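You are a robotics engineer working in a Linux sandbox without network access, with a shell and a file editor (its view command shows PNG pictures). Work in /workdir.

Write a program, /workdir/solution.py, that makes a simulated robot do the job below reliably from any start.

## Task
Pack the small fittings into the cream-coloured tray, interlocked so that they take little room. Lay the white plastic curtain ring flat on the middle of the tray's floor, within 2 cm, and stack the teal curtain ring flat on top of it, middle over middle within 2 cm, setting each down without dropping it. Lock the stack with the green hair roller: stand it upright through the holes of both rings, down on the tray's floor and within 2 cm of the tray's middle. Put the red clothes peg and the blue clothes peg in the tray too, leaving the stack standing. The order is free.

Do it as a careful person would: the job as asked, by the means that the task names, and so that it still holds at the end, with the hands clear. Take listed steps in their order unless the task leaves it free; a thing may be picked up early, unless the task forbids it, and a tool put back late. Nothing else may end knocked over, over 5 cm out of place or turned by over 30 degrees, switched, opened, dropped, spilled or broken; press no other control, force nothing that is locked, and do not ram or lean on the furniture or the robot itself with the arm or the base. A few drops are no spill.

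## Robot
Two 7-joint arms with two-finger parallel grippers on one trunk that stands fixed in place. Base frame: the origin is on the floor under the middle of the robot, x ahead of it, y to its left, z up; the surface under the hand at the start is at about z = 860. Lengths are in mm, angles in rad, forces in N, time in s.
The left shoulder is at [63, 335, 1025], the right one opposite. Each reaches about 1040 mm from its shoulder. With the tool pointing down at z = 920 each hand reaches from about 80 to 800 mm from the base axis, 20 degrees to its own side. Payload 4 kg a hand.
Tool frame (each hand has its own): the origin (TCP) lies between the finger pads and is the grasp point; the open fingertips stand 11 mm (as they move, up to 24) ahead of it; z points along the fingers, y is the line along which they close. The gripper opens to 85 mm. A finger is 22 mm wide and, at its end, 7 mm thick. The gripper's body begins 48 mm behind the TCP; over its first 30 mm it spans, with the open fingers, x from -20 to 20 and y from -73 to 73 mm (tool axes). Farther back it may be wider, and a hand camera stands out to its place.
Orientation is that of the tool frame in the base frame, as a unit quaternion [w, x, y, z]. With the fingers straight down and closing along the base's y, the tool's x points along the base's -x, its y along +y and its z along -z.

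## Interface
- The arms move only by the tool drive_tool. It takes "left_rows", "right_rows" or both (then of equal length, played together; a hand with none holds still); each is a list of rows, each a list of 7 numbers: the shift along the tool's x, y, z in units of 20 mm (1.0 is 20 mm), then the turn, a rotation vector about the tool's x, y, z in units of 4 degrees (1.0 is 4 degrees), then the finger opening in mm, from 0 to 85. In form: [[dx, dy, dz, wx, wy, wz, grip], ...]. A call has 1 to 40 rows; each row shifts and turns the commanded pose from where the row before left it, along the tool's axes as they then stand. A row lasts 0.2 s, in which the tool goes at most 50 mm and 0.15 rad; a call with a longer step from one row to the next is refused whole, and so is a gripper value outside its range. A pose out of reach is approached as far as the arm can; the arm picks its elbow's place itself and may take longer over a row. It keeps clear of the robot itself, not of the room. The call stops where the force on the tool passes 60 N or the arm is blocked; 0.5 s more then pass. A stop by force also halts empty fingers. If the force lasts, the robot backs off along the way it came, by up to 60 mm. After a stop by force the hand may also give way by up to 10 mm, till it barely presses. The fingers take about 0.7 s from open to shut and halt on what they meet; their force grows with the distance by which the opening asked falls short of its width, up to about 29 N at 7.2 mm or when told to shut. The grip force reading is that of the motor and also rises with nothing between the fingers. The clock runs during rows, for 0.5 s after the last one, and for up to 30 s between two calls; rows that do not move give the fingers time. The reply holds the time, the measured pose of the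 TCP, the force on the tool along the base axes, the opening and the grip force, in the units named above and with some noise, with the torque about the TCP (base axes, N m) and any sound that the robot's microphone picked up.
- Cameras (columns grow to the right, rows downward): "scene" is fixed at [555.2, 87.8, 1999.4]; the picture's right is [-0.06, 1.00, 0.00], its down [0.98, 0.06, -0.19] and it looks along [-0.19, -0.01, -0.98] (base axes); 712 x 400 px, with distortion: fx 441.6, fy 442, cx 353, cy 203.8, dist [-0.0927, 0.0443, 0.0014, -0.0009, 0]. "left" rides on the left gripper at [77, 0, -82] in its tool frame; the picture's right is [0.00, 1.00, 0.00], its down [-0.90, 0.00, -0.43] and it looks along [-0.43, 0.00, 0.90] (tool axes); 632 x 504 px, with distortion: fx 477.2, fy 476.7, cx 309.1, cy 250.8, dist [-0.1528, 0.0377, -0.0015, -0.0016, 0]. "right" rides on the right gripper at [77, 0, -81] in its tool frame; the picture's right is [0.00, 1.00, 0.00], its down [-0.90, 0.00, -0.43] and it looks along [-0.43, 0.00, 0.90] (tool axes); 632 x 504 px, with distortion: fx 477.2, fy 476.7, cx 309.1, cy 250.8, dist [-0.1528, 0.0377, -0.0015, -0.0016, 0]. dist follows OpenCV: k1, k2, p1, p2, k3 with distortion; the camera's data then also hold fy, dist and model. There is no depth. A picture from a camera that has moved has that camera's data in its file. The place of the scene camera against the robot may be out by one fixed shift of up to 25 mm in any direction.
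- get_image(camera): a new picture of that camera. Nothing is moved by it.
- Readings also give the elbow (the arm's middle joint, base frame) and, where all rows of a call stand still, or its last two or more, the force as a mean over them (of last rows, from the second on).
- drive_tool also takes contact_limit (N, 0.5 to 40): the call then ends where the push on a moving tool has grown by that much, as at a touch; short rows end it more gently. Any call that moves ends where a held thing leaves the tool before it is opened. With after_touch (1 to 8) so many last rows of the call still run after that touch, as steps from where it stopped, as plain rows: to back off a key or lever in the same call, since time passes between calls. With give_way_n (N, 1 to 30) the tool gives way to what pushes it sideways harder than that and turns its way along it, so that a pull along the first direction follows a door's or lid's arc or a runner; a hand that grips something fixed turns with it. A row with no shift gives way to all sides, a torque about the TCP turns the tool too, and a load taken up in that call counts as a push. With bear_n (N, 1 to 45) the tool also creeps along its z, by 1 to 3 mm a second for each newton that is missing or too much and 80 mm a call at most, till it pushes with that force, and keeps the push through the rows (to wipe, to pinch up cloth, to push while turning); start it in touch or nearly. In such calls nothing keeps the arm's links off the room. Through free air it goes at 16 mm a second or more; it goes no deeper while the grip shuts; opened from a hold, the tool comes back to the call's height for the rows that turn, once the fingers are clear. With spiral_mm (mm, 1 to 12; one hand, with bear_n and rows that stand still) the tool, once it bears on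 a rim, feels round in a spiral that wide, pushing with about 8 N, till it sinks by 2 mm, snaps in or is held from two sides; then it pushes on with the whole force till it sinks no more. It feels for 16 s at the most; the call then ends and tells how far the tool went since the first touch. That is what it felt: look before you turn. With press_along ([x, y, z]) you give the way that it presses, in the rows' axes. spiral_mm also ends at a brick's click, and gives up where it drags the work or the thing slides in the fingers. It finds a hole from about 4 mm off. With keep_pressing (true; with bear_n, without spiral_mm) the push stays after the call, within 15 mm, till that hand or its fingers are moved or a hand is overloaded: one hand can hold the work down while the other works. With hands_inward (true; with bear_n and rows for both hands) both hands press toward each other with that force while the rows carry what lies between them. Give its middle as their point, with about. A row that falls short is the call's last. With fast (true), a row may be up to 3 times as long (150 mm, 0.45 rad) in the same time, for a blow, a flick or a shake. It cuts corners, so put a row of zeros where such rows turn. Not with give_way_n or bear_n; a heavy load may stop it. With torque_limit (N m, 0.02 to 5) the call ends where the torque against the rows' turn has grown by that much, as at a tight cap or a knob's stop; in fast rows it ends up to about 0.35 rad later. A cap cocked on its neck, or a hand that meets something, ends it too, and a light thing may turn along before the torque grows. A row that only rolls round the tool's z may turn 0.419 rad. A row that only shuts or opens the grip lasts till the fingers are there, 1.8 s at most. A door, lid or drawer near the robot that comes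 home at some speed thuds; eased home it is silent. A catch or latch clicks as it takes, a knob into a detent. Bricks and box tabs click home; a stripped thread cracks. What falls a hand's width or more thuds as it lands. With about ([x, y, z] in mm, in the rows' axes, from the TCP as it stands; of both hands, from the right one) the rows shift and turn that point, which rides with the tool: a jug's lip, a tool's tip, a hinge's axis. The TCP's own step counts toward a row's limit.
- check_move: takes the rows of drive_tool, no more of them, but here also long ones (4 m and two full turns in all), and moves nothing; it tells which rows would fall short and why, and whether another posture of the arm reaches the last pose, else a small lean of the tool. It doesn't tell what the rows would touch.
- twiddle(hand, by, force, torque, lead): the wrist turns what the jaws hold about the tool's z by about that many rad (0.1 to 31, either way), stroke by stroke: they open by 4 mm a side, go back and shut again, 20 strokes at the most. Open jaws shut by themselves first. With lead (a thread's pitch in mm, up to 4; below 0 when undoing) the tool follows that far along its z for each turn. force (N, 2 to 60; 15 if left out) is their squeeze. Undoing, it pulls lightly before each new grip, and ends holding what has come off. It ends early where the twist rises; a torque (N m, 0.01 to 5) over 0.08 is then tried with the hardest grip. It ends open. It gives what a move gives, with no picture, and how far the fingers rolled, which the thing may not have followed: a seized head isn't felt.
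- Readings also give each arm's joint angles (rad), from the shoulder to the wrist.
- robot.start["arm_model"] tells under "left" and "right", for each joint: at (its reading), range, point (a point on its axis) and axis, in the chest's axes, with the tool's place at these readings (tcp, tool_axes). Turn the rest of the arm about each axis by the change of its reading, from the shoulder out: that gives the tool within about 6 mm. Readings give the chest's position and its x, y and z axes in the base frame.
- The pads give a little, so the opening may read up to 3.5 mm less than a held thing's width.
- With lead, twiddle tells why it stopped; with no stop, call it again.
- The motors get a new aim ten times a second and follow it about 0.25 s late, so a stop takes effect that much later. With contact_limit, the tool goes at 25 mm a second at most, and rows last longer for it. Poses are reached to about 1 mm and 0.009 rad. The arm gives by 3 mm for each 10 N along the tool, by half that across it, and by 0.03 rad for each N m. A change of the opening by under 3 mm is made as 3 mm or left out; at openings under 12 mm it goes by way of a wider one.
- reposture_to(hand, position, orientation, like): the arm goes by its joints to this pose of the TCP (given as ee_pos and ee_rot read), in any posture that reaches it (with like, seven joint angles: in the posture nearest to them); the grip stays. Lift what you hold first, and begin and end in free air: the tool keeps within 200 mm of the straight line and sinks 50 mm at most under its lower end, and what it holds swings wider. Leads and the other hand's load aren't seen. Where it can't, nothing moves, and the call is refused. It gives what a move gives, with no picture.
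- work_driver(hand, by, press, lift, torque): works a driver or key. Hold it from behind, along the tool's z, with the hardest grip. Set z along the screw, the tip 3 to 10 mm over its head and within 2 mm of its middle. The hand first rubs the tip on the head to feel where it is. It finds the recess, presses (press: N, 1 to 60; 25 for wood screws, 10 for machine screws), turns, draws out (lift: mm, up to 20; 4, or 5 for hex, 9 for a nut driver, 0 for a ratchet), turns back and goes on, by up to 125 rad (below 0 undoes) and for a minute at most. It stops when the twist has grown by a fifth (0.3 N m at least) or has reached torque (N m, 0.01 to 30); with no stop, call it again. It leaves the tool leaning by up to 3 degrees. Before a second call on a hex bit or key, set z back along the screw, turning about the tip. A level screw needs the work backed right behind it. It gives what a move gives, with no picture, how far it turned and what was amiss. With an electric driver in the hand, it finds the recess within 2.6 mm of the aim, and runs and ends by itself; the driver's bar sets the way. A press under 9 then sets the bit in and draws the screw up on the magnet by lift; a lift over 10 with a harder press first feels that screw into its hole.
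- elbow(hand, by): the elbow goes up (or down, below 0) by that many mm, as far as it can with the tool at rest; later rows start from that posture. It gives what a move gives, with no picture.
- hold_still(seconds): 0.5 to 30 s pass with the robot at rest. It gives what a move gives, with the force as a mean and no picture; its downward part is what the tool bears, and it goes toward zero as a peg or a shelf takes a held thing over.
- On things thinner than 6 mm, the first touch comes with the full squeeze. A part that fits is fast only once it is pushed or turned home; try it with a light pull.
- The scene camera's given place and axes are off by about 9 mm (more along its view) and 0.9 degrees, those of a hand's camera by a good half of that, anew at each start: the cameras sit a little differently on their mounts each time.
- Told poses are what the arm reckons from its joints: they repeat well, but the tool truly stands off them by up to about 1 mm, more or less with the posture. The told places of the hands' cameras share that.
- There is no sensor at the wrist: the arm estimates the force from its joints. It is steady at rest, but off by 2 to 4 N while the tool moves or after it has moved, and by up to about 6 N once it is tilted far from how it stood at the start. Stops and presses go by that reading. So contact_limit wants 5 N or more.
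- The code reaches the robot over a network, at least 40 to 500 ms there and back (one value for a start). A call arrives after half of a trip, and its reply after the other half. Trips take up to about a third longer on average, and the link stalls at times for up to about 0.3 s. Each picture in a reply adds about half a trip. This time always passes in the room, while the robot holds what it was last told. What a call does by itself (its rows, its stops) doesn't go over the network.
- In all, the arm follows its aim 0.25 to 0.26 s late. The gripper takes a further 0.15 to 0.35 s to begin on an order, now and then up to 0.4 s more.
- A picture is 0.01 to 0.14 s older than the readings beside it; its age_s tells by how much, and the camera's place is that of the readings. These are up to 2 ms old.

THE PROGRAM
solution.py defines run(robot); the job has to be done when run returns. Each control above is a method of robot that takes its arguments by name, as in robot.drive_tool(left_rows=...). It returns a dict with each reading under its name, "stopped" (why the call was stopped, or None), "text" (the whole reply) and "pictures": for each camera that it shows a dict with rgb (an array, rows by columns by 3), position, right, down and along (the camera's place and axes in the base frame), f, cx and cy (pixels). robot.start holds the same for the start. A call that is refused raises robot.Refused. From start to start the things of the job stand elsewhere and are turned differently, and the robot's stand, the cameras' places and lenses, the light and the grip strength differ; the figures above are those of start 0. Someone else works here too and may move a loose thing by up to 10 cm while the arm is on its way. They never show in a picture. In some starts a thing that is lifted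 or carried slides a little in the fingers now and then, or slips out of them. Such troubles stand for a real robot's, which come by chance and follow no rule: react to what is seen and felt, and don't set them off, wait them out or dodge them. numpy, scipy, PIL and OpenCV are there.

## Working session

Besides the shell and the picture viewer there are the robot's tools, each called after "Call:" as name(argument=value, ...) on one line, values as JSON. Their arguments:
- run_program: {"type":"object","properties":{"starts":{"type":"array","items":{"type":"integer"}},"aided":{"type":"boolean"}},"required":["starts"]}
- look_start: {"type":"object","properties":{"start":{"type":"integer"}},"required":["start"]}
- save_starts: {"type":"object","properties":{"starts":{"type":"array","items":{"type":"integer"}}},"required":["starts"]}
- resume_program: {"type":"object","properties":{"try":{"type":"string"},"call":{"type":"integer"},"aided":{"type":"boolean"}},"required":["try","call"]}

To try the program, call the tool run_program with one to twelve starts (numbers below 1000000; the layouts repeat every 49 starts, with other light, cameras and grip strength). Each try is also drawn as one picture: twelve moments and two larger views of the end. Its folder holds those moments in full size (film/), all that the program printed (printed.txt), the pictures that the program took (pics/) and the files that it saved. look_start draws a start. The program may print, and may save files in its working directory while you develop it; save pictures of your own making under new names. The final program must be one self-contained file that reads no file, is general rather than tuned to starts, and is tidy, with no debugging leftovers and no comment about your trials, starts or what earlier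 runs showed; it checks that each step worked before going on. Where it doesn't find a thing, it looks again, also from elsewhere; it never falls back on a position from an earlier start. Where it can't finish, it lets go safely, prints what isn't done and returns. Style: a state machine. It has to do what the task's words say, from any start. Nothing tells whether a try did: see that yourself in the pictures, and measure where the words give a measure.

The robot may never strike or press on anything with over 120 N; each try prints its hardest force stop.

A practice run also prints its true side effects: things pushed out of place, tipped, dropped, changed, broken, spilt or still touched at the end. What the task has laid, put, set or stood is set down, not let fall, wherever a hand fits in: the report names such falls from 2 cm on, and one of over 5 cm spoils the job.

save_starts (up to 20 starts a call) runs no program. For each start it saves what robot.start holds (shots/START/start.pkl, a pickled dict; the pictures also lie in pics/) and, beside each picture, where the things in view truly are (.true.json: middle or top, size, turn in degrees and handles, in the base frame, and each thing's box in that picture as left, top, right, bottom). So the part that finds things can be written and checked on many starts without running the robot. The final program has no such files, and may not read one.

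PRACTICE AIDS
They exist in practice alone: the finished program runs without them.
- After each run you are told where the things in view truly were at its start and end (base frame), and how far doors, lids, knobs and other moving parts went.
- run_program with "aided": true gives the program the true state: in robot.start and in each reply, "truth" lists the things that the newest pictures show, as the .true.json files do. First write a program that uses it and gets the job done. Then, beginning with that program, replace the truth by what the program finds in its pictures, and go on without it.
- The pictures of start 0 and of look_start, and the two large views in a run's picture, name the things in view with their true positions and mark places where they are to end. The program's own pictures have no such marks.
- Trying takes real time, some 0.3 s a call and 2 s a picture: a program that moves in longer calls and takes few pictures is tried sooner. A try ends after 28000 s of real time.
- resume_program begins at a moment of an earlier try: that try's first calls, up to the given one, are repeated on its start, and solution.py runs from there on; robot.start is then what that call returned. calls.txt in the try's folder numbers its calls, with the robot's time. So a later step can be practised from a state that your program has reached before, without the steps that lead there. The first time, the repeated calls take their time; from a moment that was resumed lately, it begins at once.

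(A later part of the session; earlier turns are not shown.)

```bash
cd /workdir && cat src/10_head.py src/20_arm.py src/30_view.py
```

```text
"""Pack two curtain rings, a hair roller and two clothes pegs into a tray.

The pegs go to the two ends of the tray first, then the rings are stacked in its
middle and the roller is stood through them.  Everything is found with the hand
cameras.  Lengths are in mm and angles in degrees, in the robot's base frame.
"""
from copy import copy
from dataclasses import dataclass, replace
from enum import Enum, auto
from functools import cached_property
from itertools import combinations, product

import cv2
import numpy as np
from scipy import ndimage
from scipy.optimize import least_squares, minimize
from scipy.spatial import cKDTree
from scipy.spatial.transform import Rotation

TABLE = 860.0
UP = np.array([0.0, 0.0, 1.0])


class Trouble(Exception):
    """A step did not work out; the state machine looks again and starts it anew."""


def heading(angle):
    """Level unit vector(s) at this angle from the base's x."""
    angle = np.radians(angle)
    return np.stack([np.cos(angle), np.sin(angle), np.zeros_like(angle)], axis=-1)


def bearing(vector):
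    return float(np.degrees(np.arctan2(vector[1], vector[0])))


def wrap(angle, period=360.0):
    return (angle + period / 2) % period - period / 2


def gap(a, b):
    """Level distance between two points."""
    return float(np.hypot(a[0] - b[0], a[1] - b[1]))


def at_height(point, z):
    return np.array([point[0], point[1], z], float)


def unit(vectors):
    return vectors / np.linalg.norm(vectors, axis=-1, keepdims=True)


def turn(yaw, pitch=0.0, roll=0.0):
    return Rotation.from_euler("ZYX", [yaw, pitch, roll], degrees=True).as_matrix()


# ---------------------------------------------------------------- moving the arms

TOOL_DOWN = np.diag([-1.0, 1.0, -1.0])
UPPER_ARM, FOREARM, WRIST_TO_TCP = 421.0, 314.0, 310.0
TWIST_MARGIN = 25.0
ROW_TURN = 8.0
TOUCH = 6.0


@dataclass(frozen=True)
class Pose:
    """A tool pose: at zero angles it points down with its camera looking along x."""
    at: np.ndarray
    yaw: float
    pitch: float = 0.0
    roll: float = 0.0

    @cached_property
    def axes(self):
        return turn(self.yaw, self.pitch, self.roll) @ TOOL_DOWN

    @staticmethod
    def of(at, axes):
        angles = Rotation.from_matrix(axes @ TOOL_DOWN).as_euler("ZYX", degrees=True)
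        return Pose(np.array(at, float), *map(float, angles))

    def shifted(self, by):
        return replace(self, at=self.at + by)

    def raised_to(self, z):
        return replace(self, at=at_height(self.at, z))


def tip_lead(opening):
    """How far the fingertips, which swing on a linkage, stand ahead of the TCP."""
    link = 57.15
    return 24.3 - link + np.sqrt(link ** 2 - (opening / 2 - 5.1) ** 2)


class Arm:
    """One arm with its gripper; keeps track of the pose that it was last told."""

    def __init__(self, robot, side):
        self.robot, self.side = robot, side
        self.reading = robot.start
        model = robot.start["arm_model"][side]
        self.shoulder = np.add(robot.start["chest position"], model["point"][1])
        self.twist_sign = -np.sign(np.dot(model["axis"][6], model["tool_axes"][2]))
        self.swing_sign = np.sign(model["axis"][0][2])
        self.aim = self.pose
        self.grip = 85.0

    @property
    def pose(self):
        w, x, y, z = self.reading[self.side + "_ee_rot"]
        return Pose.of(self.reading[self.side + "_ee_pos"], Rotation.from_quat([x, y, z, w]).as_matrix())

    @property
    def width(self):
        return self.reading[self.side + "_width"]

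    @property
    def joints(self):
        return np.array(self.reading[self.side + "_joint angles"])

    def twist(self, pose):
        """The hand's yaw against the arm's direction; the last joint ends at 0 and 360."""
        return (pose.yaw - bearing(pose.at - self.shoulder)) % 360

    def reaches(self, pose):
        """Whether the arm takes this pose elbow up, with its joints off their ends."""
        x, _, z = pose.axes.T
        line = pose.at - WRIST_TO_TCP * z - self.shoulder
        length = np.linalg.norm(line)
        if not 265 < length < UPPER_ARM + FOREARM - 15:
            return False
        along = (UPPER_ARM ** 2 - FOREARM ** 2 + length ** 2) / (2 * length)
        across = unit(np.cross(np.cross(line, UP), line))
        forearm = unit(line * (1 - along / length) - across * np.sqrt(UPPER_ARM ** 2 - along ** 2))
        end_stop = unit(z * (forearm @ z) - forearm)
        return (0.3 < np.arccos(forearm @ z) < 1.95
                and x @ end_stop < np.cos(np.radians(TWIST_MARGIN))
                and TWIST_MARGIN <= self.twist(pose) <= 360 - TWIST_MARGIN)

    def path(self, start, goal, step, twist=None):
        """Poses along a straight line, turning the way that the last joint allows."""
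        first = self.twist(start) if twist is None else twist
        last = self.twist(goal)
        if abs(wrap(goal.yaw - start.yaw)) < 1 and gap(start.at, goal.at) < 1:
            last = first + wrap(last - first)
        count = max(1, int(np.ceil(np.linalg.norm(goal.at - start.at) / step)))
        while True:
            poses = [start]
            for s in np.arange(1, count + 1) / count:
                at = start.at + s * (goal.at - start.at)
                poses.append(Pose(at, bearing(at - self.shoulder) + first + s * (last - first),
                                  start.pitch + s * (goal.pitch - start.pitch),
                                  start.roll + s * (goal.roll - start.roll)))
            turns = np.diff([(p.yaw, p.pitch, p.roll) for p in poses], axis=0)
            if abs(last - first) / count < 30 and np.abs(wrap(turns)).sum(axis=1).max() < ROW_TURN:
                return poses[1:]
            count += 1

    def go(self, *goals, step=40.0, grip=None, touch=None):
        """Move through the goals.  With touch (N), return whether a touch ended the move."""
        if grip is not None:
            self.grip = float(grip)
        joint = 180 + self.twist_sign * np.degrees(self.joints[6])
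        poses = self.path(self.aim, goals[0], step, joint + wrap(self.twist(self.aim) - joint))
        for start, goal in zip(goals, goals[1:]):
            poses += self.path(start, goal, step)
        for first in range(0, len(poses), 40):
            if self.follow(poses[first:first + 40], touch):
                return True
        return False

    def follow(self, poses, touch):
        start, rows = self.aim, []
        for before, after in zip([start] + poses, poses):
            shift = before.axes.T @ (after.at - before.at) / 20
            spin = Rotation.from_matrix(before.axes.T @ after.axes).as_rotvec(degrees=True) / 4
            rows.append([*shift.tolist(), *spin.tolist(), self.grip])
        self.drive(rows, **({"contact_limit": touch} if touch else {}))
        here, goal, stopped = self.pose, poses[-1], self.reading["stopped"]
        if stopped and touch and "as much as was asked" in stopped:
            line = unit(goal.at - start.at)
            self.aim = replace(goal, at=start.at + line * ((here.at - start.at) @ line))
            return True
        slant = Rotation.from_matrix(here.axes @ goal.axes.T).as_rotvec(degrees=True)
        if stopped or np.linalg.norm(here.at - goal.at) > 5 or np.linalg.norm(slant) > 3:
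            self.aim = here
            raise Trouble(stopped or f"the {self.side} arm fell short of its aim")
        # Over long moves the readings correct what drift there is in the told pose.
        trust = 0.3 if np.linalg.norm(goal.at - start.at) > 25 and not touch else 0.0
        self.aim = Pose.of(goal.at + trust * (here.at - goal.at),
                           Rotation.from_rotvec(trust * slant, degrees=True).as_matrix() @ goal.axes)
        return False

    def drive(self, rows, **options):
        try:
            self.reading = self.robot.drive_tool(**{self.side + "_rows": rows}, **options)
        except self.robot.Refused as refusal:
            raise Trouble(f"a move was refused: {refusal}") from refusal

    def straighten(self):
        """Undo the elbow's sideways drift, which would bring it near the wall.  Needs free air."""
        try:
            if abs(self.joints[2]) > 0.7:
                self.reading = self.robot.elbow(hand=self.side, by=80)
            if abs(self.joints[2]) > 0.3:
                like = self.joints
                like[0] = self.swing_sign * np.radians(bearing(self.aim.at - self.shoulder))
                like[[2, 4]] = 0.0
                like[6] = self.twist_sign * np.radians(self.twist(self.aim) - 180)
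                self.reading = self.robot.reposture_to(
                    hand=self.side, position=self.aim.at.tolist(), like=like.tolist(),
                    orientation=Rotation.from_matrix(self.aim.axes).as_quat()[[3, 0, 1, 2]].tolist())
        except self.robot.Refused:
            return

        self.grip = float(opening)
        self.drive([[0.0] * 6 + [self.grip]] * 2)
        return self.width


# ---------------------------------------------------------------- the hand cameras

class View:
    """A hand camera's picture, with the camera's place and the part that the fingers leave free."""

    def __init__(self, picture, tool, opening, mount, table_colour):
        self.rgb = np.asarray(picture["rgb"], np.float32) + 8
        self.table_colour = table_colour
        self.focal = np.array([picture["f"], picture.get("fy", picture["f"])])
        self.middle = np.array([picture["cx"], picture["cy"]])
        self.dist = np.array(picture.get("dist", np.zeros(5)), float)
        self.told_at = np.array(picture["position"], float)
        self.told_axes = Rotation.from_matrix(
            np.array([picture["right"], picture["down"], picture["along"]]).T).as_matrix()
        self.tool, self.opening = tool, opening
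        self.remount(mount)

    def remount(self, mount):
        """Correct the told place by a shift (mm) and a turn (degrees) in the camera's axes."""
        self.at = self.told_at + self.told_axes @ mount[:3]
        self.axes = self.told_axes @ Rotation.from_rotvec(mount[3:], degrees=True).as_matrix()

    def seen_from(self, origin, axes):
        """The same view in the frame of a thing."""
        view = copy(self)
        view.at, view.axes = (self.at - origin) @ axes, axes.T @ self.axes
        view.tool = Pose.of((self.tool.at - origin) @ axes, axes.T @ self.tool.axes)
        return view

    def pixels(self, points):
        local = (points - self.at) @ self.axes
        depth = np.maximum(local[..., 2], 1.0)
        x, y = np.clip(local[..., 0] / depth, -1.2, 1.2), np.clip(local[..., 1] / depth, -1.2, 1.2)
        k1, k2, p1, p2, k3 = self.dist
        r = x * x + y * y
        bulge = 1 + r * (k1 + r * (k2 + r * k3))
        return self.middle + self.focal * np.stack([x * bulge + 2 * p1 * x * y + p2 * (r + 2 * x * x),
                                                    y * bulge + 2 * p2 * x * y + p1 * (r + 2 * y * y)], -1)

    def shows(self, points, pixels=None):
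        """Whether the points lie in the picture and not behind the fingers."""
        pixels = self.pixels(points) if pixels is None else pixels
        inside = ((pixels > 2) & (pixels < np.array(self.rgb.shape[1::-1]) - 3)).all(-1)
        camera = (self.at - self.tool.at) @ self.tool.axes
        ray = (points - self.at) @ self.tool.axes
        at_tips = camera + ray * ((tip_lead(self.opening) + 3 - camera[2]) / np.maximum(ray[..., 2:], 1e-6))
        return inside & ((at_tips[..., 0] > 13) | (np.abs(at_tips[..., 1]) < self.opening / 2 - 2))

    def colours(self, points):
        """The colours toward a 2-d array of points, as multiples of the table's, and where they are valid."""
        pixels = self.pixels(points)
        rgb = cv2.remap(self.rgb, pixels.astype(np.float32), None, cv2.INTER_LINEAR,
                        borderMode=cv2.BORDER_REPLICATE)
        return rgb / self.table_colour, self.shows(points, pixels)

    def onto(self, points, z):
        """Where the sight lines through the points meet a height."""
        ray = points - self.at
        return self.at + ray * ((z - self.at[2]) / ray[..., 2])[..., None]

    def spot(self, z=TABLE):
        """The middle of what the picture shows at a height."""
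        return self.onto(self.at + self.axes @ [0.0, -0.18, 1.0], z)


class Sheet:
    """A level square grid onto which pictures are laid; rows go along x, columns along y."""

    def __init__(self, middle, half, step):
        self.step, self.count = step, 2 * int(half / step) + 1
        self.corner = np.array(middle[:2], float) - step * (self.count // 2)

    def points(self, z):
        return self.point(np.moveaxis(np.indices((self.count, self.count)), 0, -1), z)

    def point(self, cells, z):
        level = self.corner + self.step * np.asarray(cells, float)
        return np.concatenate([level, np.full(level.shape[:-1] + (1,), z)], -1)

    def cells(self, points):
        return (points[..., :2] - self.corner) / self.step


def blur(image, sigma):
    return cv2.GaussianBlur(image, (0, 0), sigma)


def grain(rgb, fine=0.8, coarse=4.0):
    """The fine pattern of a surface, freed from light and shade."""
    light = np.log(rgb.mean(-1))
    return np.clip(blur(light, fine) - blur(light, coarse), -0.05, 0.05)


def peak(scores):
    """The place of a score map's top, finer than a cell, or None where it is on the border."""
    cell = np.array(np.unravel_index(np.argmax(scores), scores.shape))
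    if (cell == 0).any() or (cell == np.array(scores.shape) - 1).any():
        return None
    around = scores[cell[0] - 1:cell[0] + 2, cell[1] - 1:cell[1] + 2]
    return cell + [(a - c) / (2 * (a - 2 * b + c) - 1e-9) for a, b, c in (around[:, 1], around[1])]


def matching_spots(first, second, slack, patch=18):
    """Pairs of table points at which two views show the same bit of the table's grain."""
    sheet = Sheet((first.spot() + second.spot()) / 2, 260, 1.0)
    (one, seen_one), (two, seen_two) = (v.colours(sheet.points(TABLE)) for v in (first, second))
    one, two = grain(one), grain(two)
    wide = patch + slack
    both = ndimage.minimum_filter(seen_one, 2 * patch + 1, mode="constant") & \
        ndimage.minimum_filter(seen_two, 2 * wide + 1, mode="constant")
    pairs = []
    for i, j in np.argwhere(both[::24, ::24]) * 24:
        if min(i, j) < wide or max(i, j) >= sheet.count - wide:
            continue
        scores = cv2.matchTemplate(two[i - wide:i + wide + 1, j - wide:j + wide + 1],
                                   one[i - patch:i + patch + 1, j - patch:j + patch + 1], cv2.TM_CCOEFF_NORMED)
        top = peak(scores)
        if top is not None and scores.max() > 0.45:
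            pairs.append(sheet.point([(i, j), top - slack + (i, j)], TABLE))
    return np.reshape(pairs, (-1, 2, 3))


def find_mount(views):
    """How a camera truly sits on its hand: so that all its views agree on the table's grain.

    Returns the correction and how many matches bear it out."""
    mount, agreeing = np.zeros(6), 0
    for slack in (22, 5):
        sights = []
        for i, j in combinations(range(len(views)), 2):
            pairs = matching_spots(views[i], views[j], slack)
            sights.append([(k, (pairs[:, n] - views[k].at) @ views[k].axes) for n, k in enumerate((i, j))])

        def misfit(unknown):
            sway = unknown[6:].reshape(-1, 3)
            for view in views:
                view.remount(unknown[:6])
            met = [[views[k].onto(views[k].at + rays @ views[k].axes.T, TABLE) + sway[k] * [1, 1, 0]
                    for k, rays in sight] for sight in sights]
            shrinking = (views[0].at[2] - TABLE) / (views[0].told_at[2] - TABLE)
            apart = np.concatenate([(a - b)[:, :2] for a, b in met]) / shrinking
            return np.r_[apart.ravel(), unknown[:3] / 30, unknown[3:6] / 3, sway.ravel() / 3]

        unknown = np.r_[mount, np.zeros(3 * len(views))]
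        for scale in (3.0, 0.3):
            unknown = least_squares(misfit, unknown, loss="cauchy", f_scale=scale, max_nfev=30).x
        apart = misfit(unknown)[:-len(unknown)].reshape(-1, 2)
        mount, agreeing = unknown[:6], int((np.linalg.norm(apart, axis=1) < 0.6).sum())
    return mount, agreeing


def find_table_colour(views):
    """The colour that most of the table has in a camera's pictures."""
    seen = []
    for view in views:
        rgb, valid = view.colours(Sheet(view.spot(), 130, 4.0).points(TABLE))
        seen.append(rgb[valid] * view.table_colour)
    logs = np.log(np.concatenate(seen))
    light = logs.mean(-1, keepdims=True)
    return np.exp(np.median(logs - light, axis=0) + np.median(light)).astype(np.float32)
```

```bash
cd /workdir && cat src/40_find.py
```

```text
# ---------------------------------------------------------------- finding the things

WHITE, TEAL, ROLLER, RED, BLUE = "white ring", "teal ring", "hair roller", "red peg", "blue peg"
RINGS, PEGS = (WHITE, TEAL), (RED, BLUE)

# Each colour as log(green / red) and log(blue / green) against the table's, and its tolerance.
TINTS = {WHITE: (0.09, 0.16, 0.11), TEAL: (0.52, 0.06, 0.2), ROLLER: (0.28, -0.21, 0.17),
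         RED: (-0.95, -0.07, 0.45), BLUE: (0.33, 0.45, 0.24)}
RING_RADIUS, RING_TUBE, RING_HEIGHT, RING_FACETS = 20.7, 6.0, 12.0, 14
ROLLER_RADIUS, ROLLER_BORE, ROLLER_HEIGHT, ROLLER_FACETS = 13.8, 7.4, 62.0, 16
PEG_LENGTH, PEG_HEIGHT = 72.0, 12.0
TRAY_RIM, TRAY_HALF, TRAY_FLOOR = TABLE + 45, np.array([82.0, 97.0]), TABLE + 4


@dataclass(frozen=True)
class Thing:
    """A thing as seen: its middle and its heading (a peg's nose, a corner of a ring or the roller)."""
    name: str
    at: np.ndarray
    yaw: float = 0.0
    score: float = 0.0
    fallen: bool = False


def tints(rgb):
    """Greenness, blueness and lightness."""
    red, green, blue = np.moveaxis(np.log(rgb), -1, 0)
    return green - red, blue - green, (red + green + blue) / 3


def off_colour(rgb, name):
    """How far colours are from a thing's own, in units of its tolerance."""
    green, blue, _ = tints(rgb)
    return np.hypot(green - TINTS[name][0], blue - TINTS[name][1]) / TINTS[name][2]


def around(image, radius, count=16):
    """For each cell, the image's values at points on a circle round it."""
    pad = int(radius) + 1
    padded = np.pad(image, pad)
    steps = np.rint(radius * heading(np.arange(count) * 360 / count)[:, :2]).astype(int) + pad
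    return np.array([padded[i:i + image.shape[0], j:j + image.shape[1]] for i, j in steps])


def summits(scores, least, apart):
    cells = np.argwhere((scores > least) & (scores == ndimage.maximum_filter(scores, apart)))
    return sorted(map(tuple, cells), key=lambda cell: -scores[cell])[:4]


def spot_rings(view, sheet, name, z):
    """Bands of the ring's size and colour that stand out both inward and outward."""
    rgb, seen = view.colours(sheet.points(z))
    rgb = blur(rgb, 1.2 / sheet.step)
    green, blue, light = tints(rgb)
    feature = green if name == TEAL else 0.5 * light + blue
    inner, band, outer = (around(feature, r / sheet.step) for r in (10.0, RING_RADIUS, 31.5))
    contrast = np.minimum(band - outer, band - inner + 0.15) * around(seen, 31.5 / sheet.step)
    scores = np.sort(contrast, axis=0)[4] + 0.3 * contrast.mean(0)
    coloured = around(off_colour(rgb, name) < 1, RING_RADIUS / sheet.step).mean(0) > 0.55
    return [Thing(name, sheet.point(cell, z), score=float(scores[cell]))
            for cell in summits(scores * coloured, 0.14, 15)]


def spot_standing_rollers(view, sheet, top):
    """Green discs of the roller's size with a black bore."""
    rgb, seen = view.colours(sheet.points(top))
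    light = blur(tints(rgb)[2], 0.8 / sheet.step)
    face = (ROLLER_RADIUS + ROLLER_BORE) / 2 / sheet.step
    contrast = np.sort(around(light, face), axis=0)[2] - around(light, 4.5 / sheet.step).max(0)
    coloured = around((off_colour(blur(rgb, 0.8 / sheet.step), ROLLER) < 1) & seen, face).mean(0) > 0.7
    return [Thing(ROLLER, sheet.point(cell, top - ROLLER_HEIGHT / 2), score=float(contrast[cell]))
            for cell in summits(contrast * coloured, 0.5, 15)]


def spot_long_things(view, sheet, name, z, lengths, widths):
    """Patches of a thing's colour and size, headed toward their narrower end."""
    rgb, seen = view.colours(sheet.points(z))
    patch = (off_colour(blur(rgb, 0.7 / sheet.step), name) < 1) & seen
    patch = ndimage.binary_closing(patch, iterations=2)
    labels, _ = ndimage.label(patch)
    cut = np.unique(labels[~ndimage.binary_erosion(seen, iterations=3)])
    things = []
    for label in np.flatnonzero(np.bincount(labels.ravel()) * sheet.step ** 2 > 400):
        if label == 0 or label in cut:
            continue
        points = sheet.point(np.argwhere(labels == label), z)
        middle = points.mean(0)
        way = np.linalg.eigh(np.cov(points.T))[1][:, -1]
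        along, across = (points - middle) @ way, (points - middle) @ np.cross(UP, way)
        ends, sides = np.percentile(along, [0.5, 99.5]), np.percentile(across, [1, 99])
        if lengths[0] < np.ptp(ends) < lengths[1] and widths[0] < np.ptp(sides) < widths[1]:
            taper = np.corrcoef(along, np.abs(across))[0, 1]
            things.append(Thing(name, middle + way * ends.mean(), bearing(-np.sign(taper) * way), abs(taper)))
    return things


def spot(view, name, middle, half, base=TABLE):
    """Whatever looks like the named thing in a square round a point, lying at a height."""
    sheet = Sheet(middle, half, 1.0)
    if name in RINGS:
        return spot_rings(view, sheet, name, base + RING_HEIGHT / 2)
    if name in PEGS:
        return spot_long_things(view, sheet, name, base + PEG_HEIGHT / 2 + 1, (62, 88), (9, 30))
    return spot_standing_rollers(view, sheet, base + ROLLER_HEIGHT) or \
        [replace(lying, fallen=True)
         for lying in spot_long_things(view, sheet, name, base + 12, (55, 82), (20, 36))]


# Outlines are traced along lines that cross them, and fitted with a circle.

ANGLES = np.arange(0.0, 360.0, 1.5)
FEATURES = {WHITE: lambda rgb: rgb[..., 2] - 0.8 * rgb[..., 0],
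            TEAL: lambda rgb: rgb[..., 1] - rgb[..., 0],
            ROLLER: lambda rgb: -rgb.mean(-1),
            "bore": lambda rgb: -rgb.mean(-1)}


def trace(view, feature, middle, radius, tube, reach):
    """How far outside the outline of a level hoop the edge lies, all round.

    Returns the outward directions, the distances and the edges' strengths."""
    spine = middle + radius * heading(ANGLES)
    outward = unit(np.cross(spine - view.at, heading(ANGLES + 90)))
    offsets = np.linspace(-reach, reach, 41)
    rgb, seen = view.colours(spine[:, None] + outward[:, None] * (tube + offsets)[:, None])
    pixel = np.linalg.norm(middle - view.at) / view.focal[0]
    fall = -ndimage.gaussian_filter(feature(rgb), (1.0, pixel * 20 / reach), (0, 1), mode=("wrap", "nearest"))
    strength = fall.max(1)
    weights = np.maximum(fall - 0.6 * strength[:, None], 0) * (np.abs(offsets - offsets[fall.argmax(1), None]) < 4 * pixel)
    return outward, weights @ offsets / (weights.sum(1) + 1e-9), np.maximum(strength, 0) * seen.all(1)


@dataclass(frozen=True)
class Circle:
    middle: np.ndarray
    corner: float
    swell: float
    share: float


def fit_circle(views, feature, middle, radius, tube=0.0, facets=0, arc=True, reaches=(4.0, 2.0, 1.5)):
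    """Fit a round outline; its height too where there are several views.

    A faceted outline also gives the bearing of one of its corners.  The share tells
    how much of the whole outline was found where the fit has it."""
    middle, swell, free = np.array(middle, float), 0.0, 3 if len(views) > 1 else 2
    ripple = np.tile(heading(facets * ANGLES)[:, :2] * bool(facets), (len(views), 1))
    for reach in reaches:
        outward, distance, strength = map(np.concatenate, zip(
            *(trace(view, feature, middle, radius + swell, tube, reach) for view in views)))
        strength *= np.tile(np.broadcast_to(arc, ANGLES.shape), len(views))
        sure = np.minimum(strength / (np.percentile(strength, 80) + 1e-9), 1) ** 2
        design = np.c_[outward[:, :free], np.ones(len(outward)), ripple]
        weights = sure
        for scale in (0.5 * reach, 0.25 * reach, 0.12 * reach, 0.12 * reach):
            weighted = design.T * weights
            change = np.linalg.solve(weighted @ design + 1e-3 * np.eye(free + 3), weighted @ distance)
            error = distance - design @ change
            weights = sure / (1 + (error / scale) ** 2)
        middle[:free] += change[:free]
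        swell += change[free]
    share = float(np.mean((np.abs(error) < 0.5) & (sure > 0.1)))
    return Circle(middle, bearing(change[-2:]) / max(facets, 1), float(swell), share)


def find_seam(view, ring):
    """The corner of a ring's outline at which its dark moulding seam lies, and how clearly."""
    lifts = np.radians(np.linspace(0, 75, 8))[:, None, None]
    angles = np.arange(0.0, 360.0, 0.5)
    skin = ring.middle + (RING_RADIUS + RING_TUBE * np.cos(lifts)) * heading(angles) + RING_TUBE * np.sin(lifts) * UP
    rgb, seen = view.colours(skin)
    light = ndimage.gaussian_filter1d(tints(rgb)[2], 1.2, mode="wrap")
    dip = (np.minimum(np.roll(light, 8, 1), np.roll(light, -8, 1)) - light) * seen
    dip = ndimage.maximum_filter1d(np.sort(dip, axis=0)[-4:].mean(0), 11, mode="wrap")
    corners = (ring.corner + np.arange(RING_FACETS) * 360 / RING_FACETS) % 360
    depths = dip[(corners * 2).astype(int) % len(angles)]
    return float(corners[depths.argmax()]), float(np.diff(np.sort(depths))[-1])


def measure(views, thing):
    """Measure a ring or a standing roller exactly; None where its outline isn't there."""
    if thing.name in RINGS:
        ring = fit_circle(views, FEATURES[thing.name], thing.at, RING_RADIUS, RING_TUBE, RING_FACETS)
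        if ring.share < 0.4 or abs(ring.swell) > 1.5:
            return None
        return replace(thing, at=ring.middle, yaw=find_seam(views[-1], ring)[0])
    bore = fit_circle(views, FEATURES["bore"], thing.at + UP * ROLLER_HEIGHT / 2, ROLLER_BORE)
    if bore.share < 0.6 or abs(bore.swell) > 1.2:
        return None
    rim = fit_circle(views[-1:], FEATURES[ROLLER], bore.middle, ROLLER_RADIUS, 0, ROLLER_FACETS, reaches=(1.2,))
    return replace(thing, at=bore.middle - UP * ROLLER_HEIGHT / 2, yaw=rim.corner)


def locate_held_roller(view, foot, axes):
    """Follow the roller's sliding in the fingers from its bore and the near edge of its foot.

    Takes a guess of the foot's middle and of the roller's axes; returns both anew, or None."""
    for reaches in ((5.0, 3.0, 1.5), (2.0, 1.2), (1.2,)):
        local = view.seen_from(foot, axes)
        bore = fit_circle([local], FEATURES["bore"], UP * ROLLER_HEIGHT, ROLLER_BORE, reaches=reaches)
        top = local.at + (bore.middle - local.at) * ROLLER_BORE / (ROLLER_BORE + bore.swell)
        near_side = heading(ANGLES) @ unit(at_height(local.at, 0)) > 0.2
        base = fit_circle([local], FEATURES[ROLLER], UP * (top[2] - ROLLER_HEIGHT), ROLLER_RADIUS,
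                          arc=near_side, reaches=2 * np.array(reaches))
        upright = unit(top - base.middle)
        foot = foot + axes @ (top - ROLLER_HEIGHT * upright)
        axes = axes @ Rotation.from_rotvec(np.cross(UP, upright)).as_matrix()
    debug("held", round(bore.swell, 2), round(bore.share, 2), round(base.swell, 2), round(base.share, 2))
    return (foot, axes) if bore.share > 0.6 and base.share > 0.25 and abs(base.swell) < 1 else None


# The tray is known by its light rim.

def tray_outline(middle, yaw):
    """Points along the straight parts of the rim, side by side."""
    steps = np.linspace(-0.85, 0.85, 40)
    ones = np.ones_like(steps)
    level = np.array([np.c_[ones, steps], np.c_[steps, ones], np.c_[-ones, steps], np.c_[steps, -ones]]) * TRAY_HALF
    return at_height(middle, TRAY_RIM) + level @ heading(np.array([yaw, yaw + 90.0]))


def rim_map(views, sheet):
    """How much like a thin light line at the rim's height, and like the tray's floor, each cell is."""
    lines, floors, counts = np.zeros((3, sheet.count, sheet.count), np.float32)
    for view in views:
        rgb, seen = view.colours(sheet.points(TRAY_RIM))
        green, blue, light = tints(blur(rgb, 1.6 / sheet.step))
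        xx, yy, xy = (cv2.Sobel(light, -1, i, j) / (2 * sheet.step) ** 2 for i, j in ((2, 0), (0, 2), (1, 1)))
        seen = ndimage.binary_erosion(seen, iterations=3)
        lines += seen * np.tanh(np.maximum(np.hypot((xx - yy) / 2, xy) - (xx + yy) / 2, 0) / 0.025)
        floors += seen * (np.hypot(green - 0.03, blue + 0.15) < 0.1)
        counts += seen
    return lines / np.maximum(counts, 1), floors / np.maximum(counts, 1), counts > 0


def fit_tray(views, tray):
    """Settle a guess onto the rim; None unless the rim is seen there on sides that cross."""
    sheet = Sheet(tray.at, 150, 1.0)
    lines, _, seen = rim_map(views, sheet)

    def along_rim(image, place):
        cells = sheet.cells(tray_outline(place, place[2]))
        return ndimage.map_coordinates(image, np.moveaxis(cells, -1, 0), order=1)

    place = np.r_[tray.at[:2], tray.yaw]
    for sigma in (2.5, 1.0):
        soft = blur(lines, sigma)
        place = minimize(lambda p: -along_rim(soft, p).sum(), place, method="Nelder-Mead", options={
            "initial_simplex": np.vstack([place, place + sigma * np.eye(3)]), "xatol": 0.05, "fatol": 0.05}).x
    visible = along_rim(seen.astype(np.float32), place) > 0.99
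    found = (along_rim(lines, place) > 0.35) & visible
    sides = found.mean(1)
    if found.sum() < 0.75 * visible.sum() or min(sides[::2].max(), sides[1::2].max()) < 0.3:
        return None
    return Thing("tray", at_height(place, TRAY_FLOOR), float(place[2]), float(found.mean()))


def find_tray(views, middle, half):
    """Search a square round a point for the tray."""
    sheet, stamp = Sheet(middle, half, 2.0), Sheet((0, 0), 130, 2.0)
    lines, floors, _ = rim_map(views, sheet)
    lines = blur(ndimage.maximum_filter(lines, 2), 0.8)
    guesses = []
    for yaw in np.arange(0.0, 180.0, 3.0):
        rim = np.zeros((stamp.count, stamp.count), np.float32)
        rim[tuple(np.rint(stamp.cells(tray_outline((0, 0), yaw))).astype(int).reshape(-1, 2).T)] = 1
        floor = (np.abs(stamp.points(0) @ turn(yaw))[..., :2] < TRAY_HALF - 6).all(-1).astype(np.float32)
        scores = sum(cv2.filter2D(image, -1, weight * kernel / kernel.sum(), borderType=cv2.BORDER_CONSTANT)
                     for image, kernel, weight in ((lines, rim, 1.0), (floors, floor, 0.5)))
        cell = np.unravel_index(scores.argmax(), scores.shape)
        guesses.append(Thing("tray", sheet.point(cell, TRAY_FLOOR), yaw, float(scores[cell])))
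    best = max(guesses, key=lambda guess: guess.score)
    return fit_tray(views, best) if best.score > 0.6 else None


# What stands in the hands' way.

def find_wall(first, second):
    """The y of the wall on the right: just past where two views cease to agree on the table's grain."""
    xs, ys = np.arange(270.0, 520.0), np.arange(-800.0, -440.0)
    points = np.stack(np.broadcast_arrays(xs, ys[:, None], TABLE), -1)
    (one, seen_one), (two, seen_two) = first.colours(points), second.colours(points)
    seen = seen_one & seen_two
    one, two = (np.sign(g - cv2.blur(g, (21, 1))) * seen for g in (grain(one), grain(two)))
    agreement = ndimage.uniform_filter1d((one * two).sum(1) / np.maximum(seen.sum(1), 60), 5)
    table = ndimage.binary_opening(agreement > 0.45 * np.percentile(agreement, 85), iterations=6)
    return float(ys[table.argmax()]) - 15 if table.any() else None


def relief(views, middle, half=175):
    """Points on what stands above the table, from views taken a little apart at one height.

    Also returns the points at which the table is bare."""
    sheet, first = Sheet(middle, half, 1.0), views[0]
    layers = []
    for view in views:
        rgb, seen = view.colours(sheet.points(TABLE))
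        logs = np.log(rgb)
        layers.append(np.dstack([np.tanh((blur(logs, 0.8) - blur(logs, 5.0)) / 0.06), seen]).astype(np.float32))
    slides = [(view.at - first.at)[:2] / sheet.step for view in views[1:]]
    stretches = np.arange(-24, 45) / np.linalg.norm(slides[0])
    costs = np.zeros((len(stretches), sheet.count, sheet.count), np.float32)
    for cost, stretch in zip(costs, stretches):
        for layer, (down, right) in zip(layers[1:], slides):
            moved = cv2.warpAffine(layer, np.array([[1, 0, right * stretch], [0, 1, down * stretch]]), layer.shape[:2])
            both = cv2.blur(moved[..., 3] * layers[0][..., 3], (9, 9)) > 0.999
            cost += np.where(both, blur(np.abs(moved - layers[0])[..., :3].mean(-1), 2.5) / len(slides), np.inf)
    known = np.isfinite(costs)
    usual = np.where(known, costs, 0).sum(0) / np.maximum(known.sum(0), 1)
    best = costs.argmin(0)
    rivals = np.where(np.abs(np.arange(len(costs))[:, None, None] - best) > 2, costs, np.inf).min(0)
    sure = (costs.min(0) < np.minimum(0.6 * usual, 0.8 * rivals)) & (usual > 0.2) & known[stretches == 0][0]
    heights = TABLE + (first.at[2] - TABLE) * stretches[best] / (1 + stretches[best])
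    steady = ndimage.maximum_filter(best, 3) - ndimage.minimum_filter(best, 3) <= 2
    raised = ndimage.binary_opening(sure & steady & (heights > TABLE + 16), np.ones((3, 3)))
    points = first.onto(sheet.points(TABLE), heights)
    return points[raised], points[sure & (np.abs(heights - TABLE) < 16)]
```

```bash
cd /workdir && cat src/50_scene.py src/60_hand.py
```

```text
# ---------------------------------------------------------------- what is known of the table

OPEN = 85.0


def hand_blocks(opening):
    """The hand as blocks in the tool's frame: least x, most x, half width along y, front z, back z."""
    tip, half = tip_lead(opening), opening / 2
    return np.array([[-11, 11, half + 7.5, tip, tip - 7],                   # fingertips
                     [-12, 12, half + 14, tip - 7, tip - 42],               # fingers
                     [-20, 20, half + 30, tip - 43, tip - 58],              # knuckles
                     [-20, 20, min(max(half + 40, 60), 73), tip - 58, -78],
                     [-46, 46, 73, -78, -230],                              # body and wrist
                     [40, 115, 65, -60, -135],                              # camera
                     [-85, 85, 85, -250, -360]])                            # last arm joint


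def skin(thing):
    """Points on the top of a thing."""
    if thing.name == "tray":
        edge = np.linspace(-1, 1, 50)
        square = np.concatenate([np.c_[edge, np.full(50, side)] for side in (-1, 1)])
        level = np.concatenate([np.r_[square, square[:, ::-1]] * (TRAY_HALF + wall) for wall in (-3, 3)])
        return at_height(thing.at, TRAY_RIM) + level @ heading(np.array([thing.yaw, thing.yaw + 90]))
    if thing.name in PEGS or thing.fallen:
        length, nose, tail, height = (ROLLER_HEIGHT, 14, 14, 24) if thing.fallen else (PEG_LENGTH, 5, 9, PEG_HEIGHT)
        level = [(along * length, side * np.interp(along, (-0.5, 0.5), (tail, nose)))
                 for along, side in product(np.linspace(-0.5, 0.5, 17), (-1, 0, 1))]
        return thing.at + UP * height / 2 + np.array(level) @ heading(np.array([thing.yaw, thing.yaw + 90]))
    radius, height = (14, ROLLER_HEIGHT) if thing.name == ROLLER else (27, RING_HEIGHT)
    return thing.at + UP * height / 2 + np.concatenate([r * heading(ANGLES[::6]) for r in (radius, radius / 2)])


def thinned(points, cell=3.0):
    return points[np.unique(np.rint(points / cell).astype(int), axis=0, return_index=True)[1]]


class Scene:
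    """The tray, the fittings, the wall and the clutter, as last seen."""

    def __init__(self):
        self.tray, self.things, self.wall = None, {}, None
        self.clutter, self.bare = np.empty((0, 3)), np.empty((0, 3))
        self.lookalikes = []

    def in_tray(self, point, inset=0.0):
        return bool((np.abs((point - self.tray.at) @ turn(self.tray.yaw))[..., :2] < TRAY_HALF - inset).all())

    def ground(self, point):
        return TRAY_FLOOR if self.tray and self.in_tray(point) else TABLE

    def sightings(self, views, name, middle=None, half=330):
        """Where the views show the named thing, the best borne out first."""
        found = [thing for view in views
                 for thing in spot(view, name, view.spot() if middle is None else middle, half,
                                   TABLE if middle is None else self.ground(middle))
                 if not any(name == other.name and gap(thing.at, other.at) < 25 for other in self.lookalikes)]
        return sorted(found, key=lambda thing: (thing.fallen, -thing.score - 0.5 * sum(
            other.score for other in found if gap(thing.at, other.at) < 10)))

    def identify(self, views, name, middle, half):
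        """The named thing as measured in views taken a little apart; None if they don't show it."""
        found = self.sightings(views, name, middle, half)
        for thing in found[:6]:
            if name in PEGS or thing.fallen:
                same = [other for other in found if gap(thing.at, other.at) < 6]
                if len(same) >= min(2, len(views)):
                    return replace(thing, at=np.mean([other.at for other in same], axis=0))
            elif exact := measure(views, thing):
                return exact
        return None

    def map_clutter(self, views, middle):
        """Renew what is known of the other things round a point."""
        raised, bare = relief(views, middle)
        known = np.concatenate([skin(thing) for thing in (self.tray, *self.things.values())])
        distance, nearest = cKDTree(known[:, :2]).query(raised[:, :2])
        raised = raised[(distance > 9) | (raised[:, 2] > known[nearest, 2] + 25)]
        raised = raised[[not self.in_tray(point) for point in raised]]
        renewed = np.all([view.shows(self.clutter) for view in views], axis=0) & \
            (np.abs(views[0].onto(self.clutter, TABLE) - middle)[:, :2] < 160).all(1)
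        self.clutter = thinned(np.r_[self.clutter[~renewed], raised])
        self.bare = thinned(np.r_[self.bare, bare * [1, 1, 0]], 10.0)

    def obstacles(self, near, but=()):
        """Points in all that stands near a point, down to the table."""
        tops = np.concatenate([self.clutter, skin(self.tray),
                               *(skin(thing) for name, thing in self.things.items() if name not in but)])
        tops = tops[np.linalg.norm(tops[:, :2] - near[:2], axis=1) < 260]
        tall = tops[tops[:, 2] > TABLE + 100]
        points = np.concatenate([tops - UP * z for z in range(0, 90, 15)] + [tall + UP * z for z in (40, 80, 120)])
        return thinned(points[points[:, 2] > TABLE])

    def room(self, pose, opening, obstacles):
        """The least distance from the hand to the obstacles and the wall."""
        x0, x1, half, front, back = hand_blocks(opening).T[..., None]
        x, y, z = ((obstacles - pose.at) @ pose.axes).T
        outside = np.array([np.maximum(x0 - x, x - x1), np.abs(y) - half, np.maximum(z - front, back - z)])
        distance = np.linalg.norm(np.maximum(outside, 0), axis=0) + np.minimum(outside.max(0), 0)
        a, b, c = pose.axes[1]
        rightmost = pose.at[1] + (np.minimum(a * x0, a * x1) - abs(b) * half + np.minimum(c * front, c * back)).min()
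        return min(distance.min(initial=np.inf), rightmost - self.wall)


# ---------------------------------------------------------------- hands and grasps

CRUISE = TABLE + 260          # an empty hand clears everything on the table at this height
CARRY = TABLE + 90            # a carried thing's underside clears all low things at this height
STEREO_BASE = 30.0
LEANS = [(0, 0)] + [(sign * pitch, 0) for pitch in (10, 20, 28) for sign in (1, -1)]
SIDE_LEANS = [(0, sign * roll) for roll in (7, 14) for sign in (1, -1)]


@dataclass(frozen=True)
class Grasp:
    """A tool pose at a thing, the opening for it and the room that it leaves."""
    thing: Thing
    pose: Pose
    opening: float
    room: float = 0.0

    @property
    def hover(self):
        return self.pose.shifted(UP * max(CARRY - underside(self.thing), 40))

    def moved(self, at, yaw):
        """The same grasp with the thing standing elsewhere."""
        spin = yaw - self.thing.yaw
        pose = replace(self.pose, at=at + turn(spin) @ (self.pose.at - self.thing.at), yaw=self.pose.yaw + spin)
        return replace(self, thing=replace(self.thing, at=at, yaw=yaw), pose=pose)


@dataclass(frozen=True)
class Grip:
    """How a kind of thing is held."""
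    height: float       # of the thing
    width: float        # between the pads
    openings: tuple     # on the way down, the best first
    tips: float         # height of the fingertips over its underside
    ahead: float = 0.0  # from its middle along its heading


def grip_of(thing):
    if thing.name in RINGS:
        return Grip(RING_HEIGHT, 46.8, (64, 56), 2.0)
    if thing.name in PEGS:
        return Grip(PEG_HEIGHT, 12.5, (30, 23), 2.0, 13.0)
    return Grip(24.2, 27.0, (44, 37), 4.0) if thing.fallen else Grip(ROLLER_HEIGHT, 24.2, (42, 35), 40.0)


def underside(thing):
    return thing.at[2] - grip_of(thing).height / 2


def grasp_at(thing, yaw, lean, opening):
    """The grasp with this heading and lean whose lowest finger corner is at the proper height."""
    grip, pose = grip_of(thing), Pose(thing.at, yaw, *lean)
    x, y, z = pose.axes.T
    tips = underside(thing) + grip.tips + 11 * abs(x[2]) + (opening / 2 + 7) * abs(y[2])
    middle = at_height(thing.at + grip.ahead * heading(thing.yaw), underside(thing) + (grip.tips + grip.height) / 2)
    return Grasp(thing, replace(pose, at=middle + z * ((tips - middle[2]) / z[2] - tip_lead(grip.width))), opening)


class Hand(Arm):
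    """An arm with its camera, which finds its way about the scene."""

    def __init__(self, robot, side, scene):
        super().__init__(robot, side)
        self.scene = scene
        self.outward = 1 if side == "left" else -1
        self.mount, self.table_colour = np.zeros(6), np.ones(3, np.float32)
        self.calibrated = False

    def look(self):
        picture = self.robot.get_image(camera=self.side)["pictures"][self.side]
        return View(picture, self.pose, self.width, self.mount, self.table_colour)

    def calibrate(self, views):
        mount, agreeing = find_mount(views)
        self.calibrated = agreeing >= 40
        self.mount = mount if self.calibrated else np.zeros(6)
        self.table_colour = find_table_colour(views)
        for view in views:
            view.remount(self.mount)
            view.table_colour = self.table_colour

    def post(self, x, y, yaw):
        """A pose at cruising height, given as for the left hand and mirrored for the right."""
        return Pose(np.array([x, y * self.outward, CRUISE]), yaw * self.outward)

    def unfold(self):
        """Leave the starting posture, whose elbow may lie near the wall, by way of the table's middle."""
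        at = self.post(430, 100, 0).at if self.side == "right" else self.post(340, 330, 0).at
        twist = 180 + 135 * np.sign(self.twist_sign * self.joints[6])
        self.go(Pose(at, bearing(at - self.shoulder) + twist), grip=OPEN)
        self.straighten()

    def inside(self, pose, z):
        """A pose near this one at which the hand can turn freely, off the wall and the table's back."""
        line = at_height(pose.at - self.shoulder, 0)
        at = at_height(self.shoulder + unit(line) * np.clip(np.linalg.norm(line), 300, 470 if z < CRUISE else 560), z)
        if self.scene.wall is not None:
            at[1] = max(at[1], self.scene.wall + 150)
        if z < CRUISE:
            at[0] = min(at[0], 500)
        swing = wrap(bearing(at - self.shoulder) - bearing(line))
        twist = np.clip(self.twist(pose) - swing, TWIST_MARGIN, 360 - TWIST_MARGIN)
        lean = (pose.pitch, pose.roll) if z < CRUISE else (0.0, 0.0)
        return Pose(at, bearing(at - self.shoulder) + twist, *lean)

    def clear_way(self, start, goal, opening, obstacles, least=8.0):
        return all(self.reaches(pose) and self.scene.room(pose, opening, obstacles) > least
                   for pose in self.path(start, goal, 30.0))

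    def travel(self, goal):
        """Bring the empty hand somewhere, over everything on the table."""
        if self.aim.at[2] < CARRY:
            self.go(self.aim.raised_to(CARRY + 15))
        self.go(self.inside(self.aim, CRUISE), self.inside(goal, CRUISE), grip=OPEN)
        self.straighten()
        self.go(goal)

    def shift(self, goal):
        """Bring the empty hand to a pose nearby, directly if the way is clear."""
        if gap(self.aim.at, goal.at) < 130 and abs(self.twist(goal) - self.twist(self.aim)) < 130 and \
                self.clear_way(self.aim, goal, OPEN, self.scene.obstacles(goal.at)):
            self.go(goal, grip=OPEN)
        else:
            self.travel(goal)

    def carry(self, goal):
        """Bring a held thing somewhere low over the table's front, where nothing tall stands."""
        z = max(self.aim.at[2], goal.at[2])
        self.go(self.inside(self.aim, z), self.inside(goal, z), goal, step=30.0)

    def park(self):
        rest = self.post(300, 400, 90)
        if np.linalg.norm(self.aim.at - rest.at) > 10:
            self.travel(rest)

    def scan(self, point, variant=0):
        """Three views of a point from above, a little apart."""
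        options = []
        for twist, back in product((35, 60, 90, 135, 180, 225, 270, 300, 325), range(50, 260, 30)):
            yaw = bearing(point - self.shoulder) + twist
            first = Pose(at_height(point, CRUISE) - back * heading(yaw), yaw)
            poses = [first.shifted(STEREO_BASE * way) for way in (0, heading(yaw + 90), -heading(yaw))]
            if all(self.reaches(p) and self.scene.room(p, OPEN, np.empty((0, 3))) > 25 for p in poses):
                options.append((back + 0.15 * abs(wrap(twist - self.twist(self.aim) - 130 * variant)), poses))
        if not options:
            raise Trouble(f"the {self.side} hand can't get a view of the place")
        poses = min(options, key=lambda option: option[0])[1]
        self.travel(poses[0])
        views = [self.look()]
        for pose in poses[1:]:
            self.go(pose)
            views.append(self.look())
        return views

    def feel_down(self, goal, step):
        """Go down to a pose; returns whether something bore the hand up before it got there.

        The force is only an estimate, so a touch counts once it comes twice at one height."""
        last = np.inf
        while self.go(goal, step=step, touch=TOUCH):
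            if last - self.aim.at[2] < 1.5:
                return True
            last, step = self.aim.at[2], min(step, 1.5)
        return False

    def settle(self, goal, within=0.3):
        """Bring the hand very near a level place, though its joints stick and jump."""
        self.go(goal)
        for _ in range(6):
            error = at_height(goal.at - self.pose.at, 0)
            if np.linalg.norm(error) < within:
                break
            self.go(self.aim.shifted(error))
```

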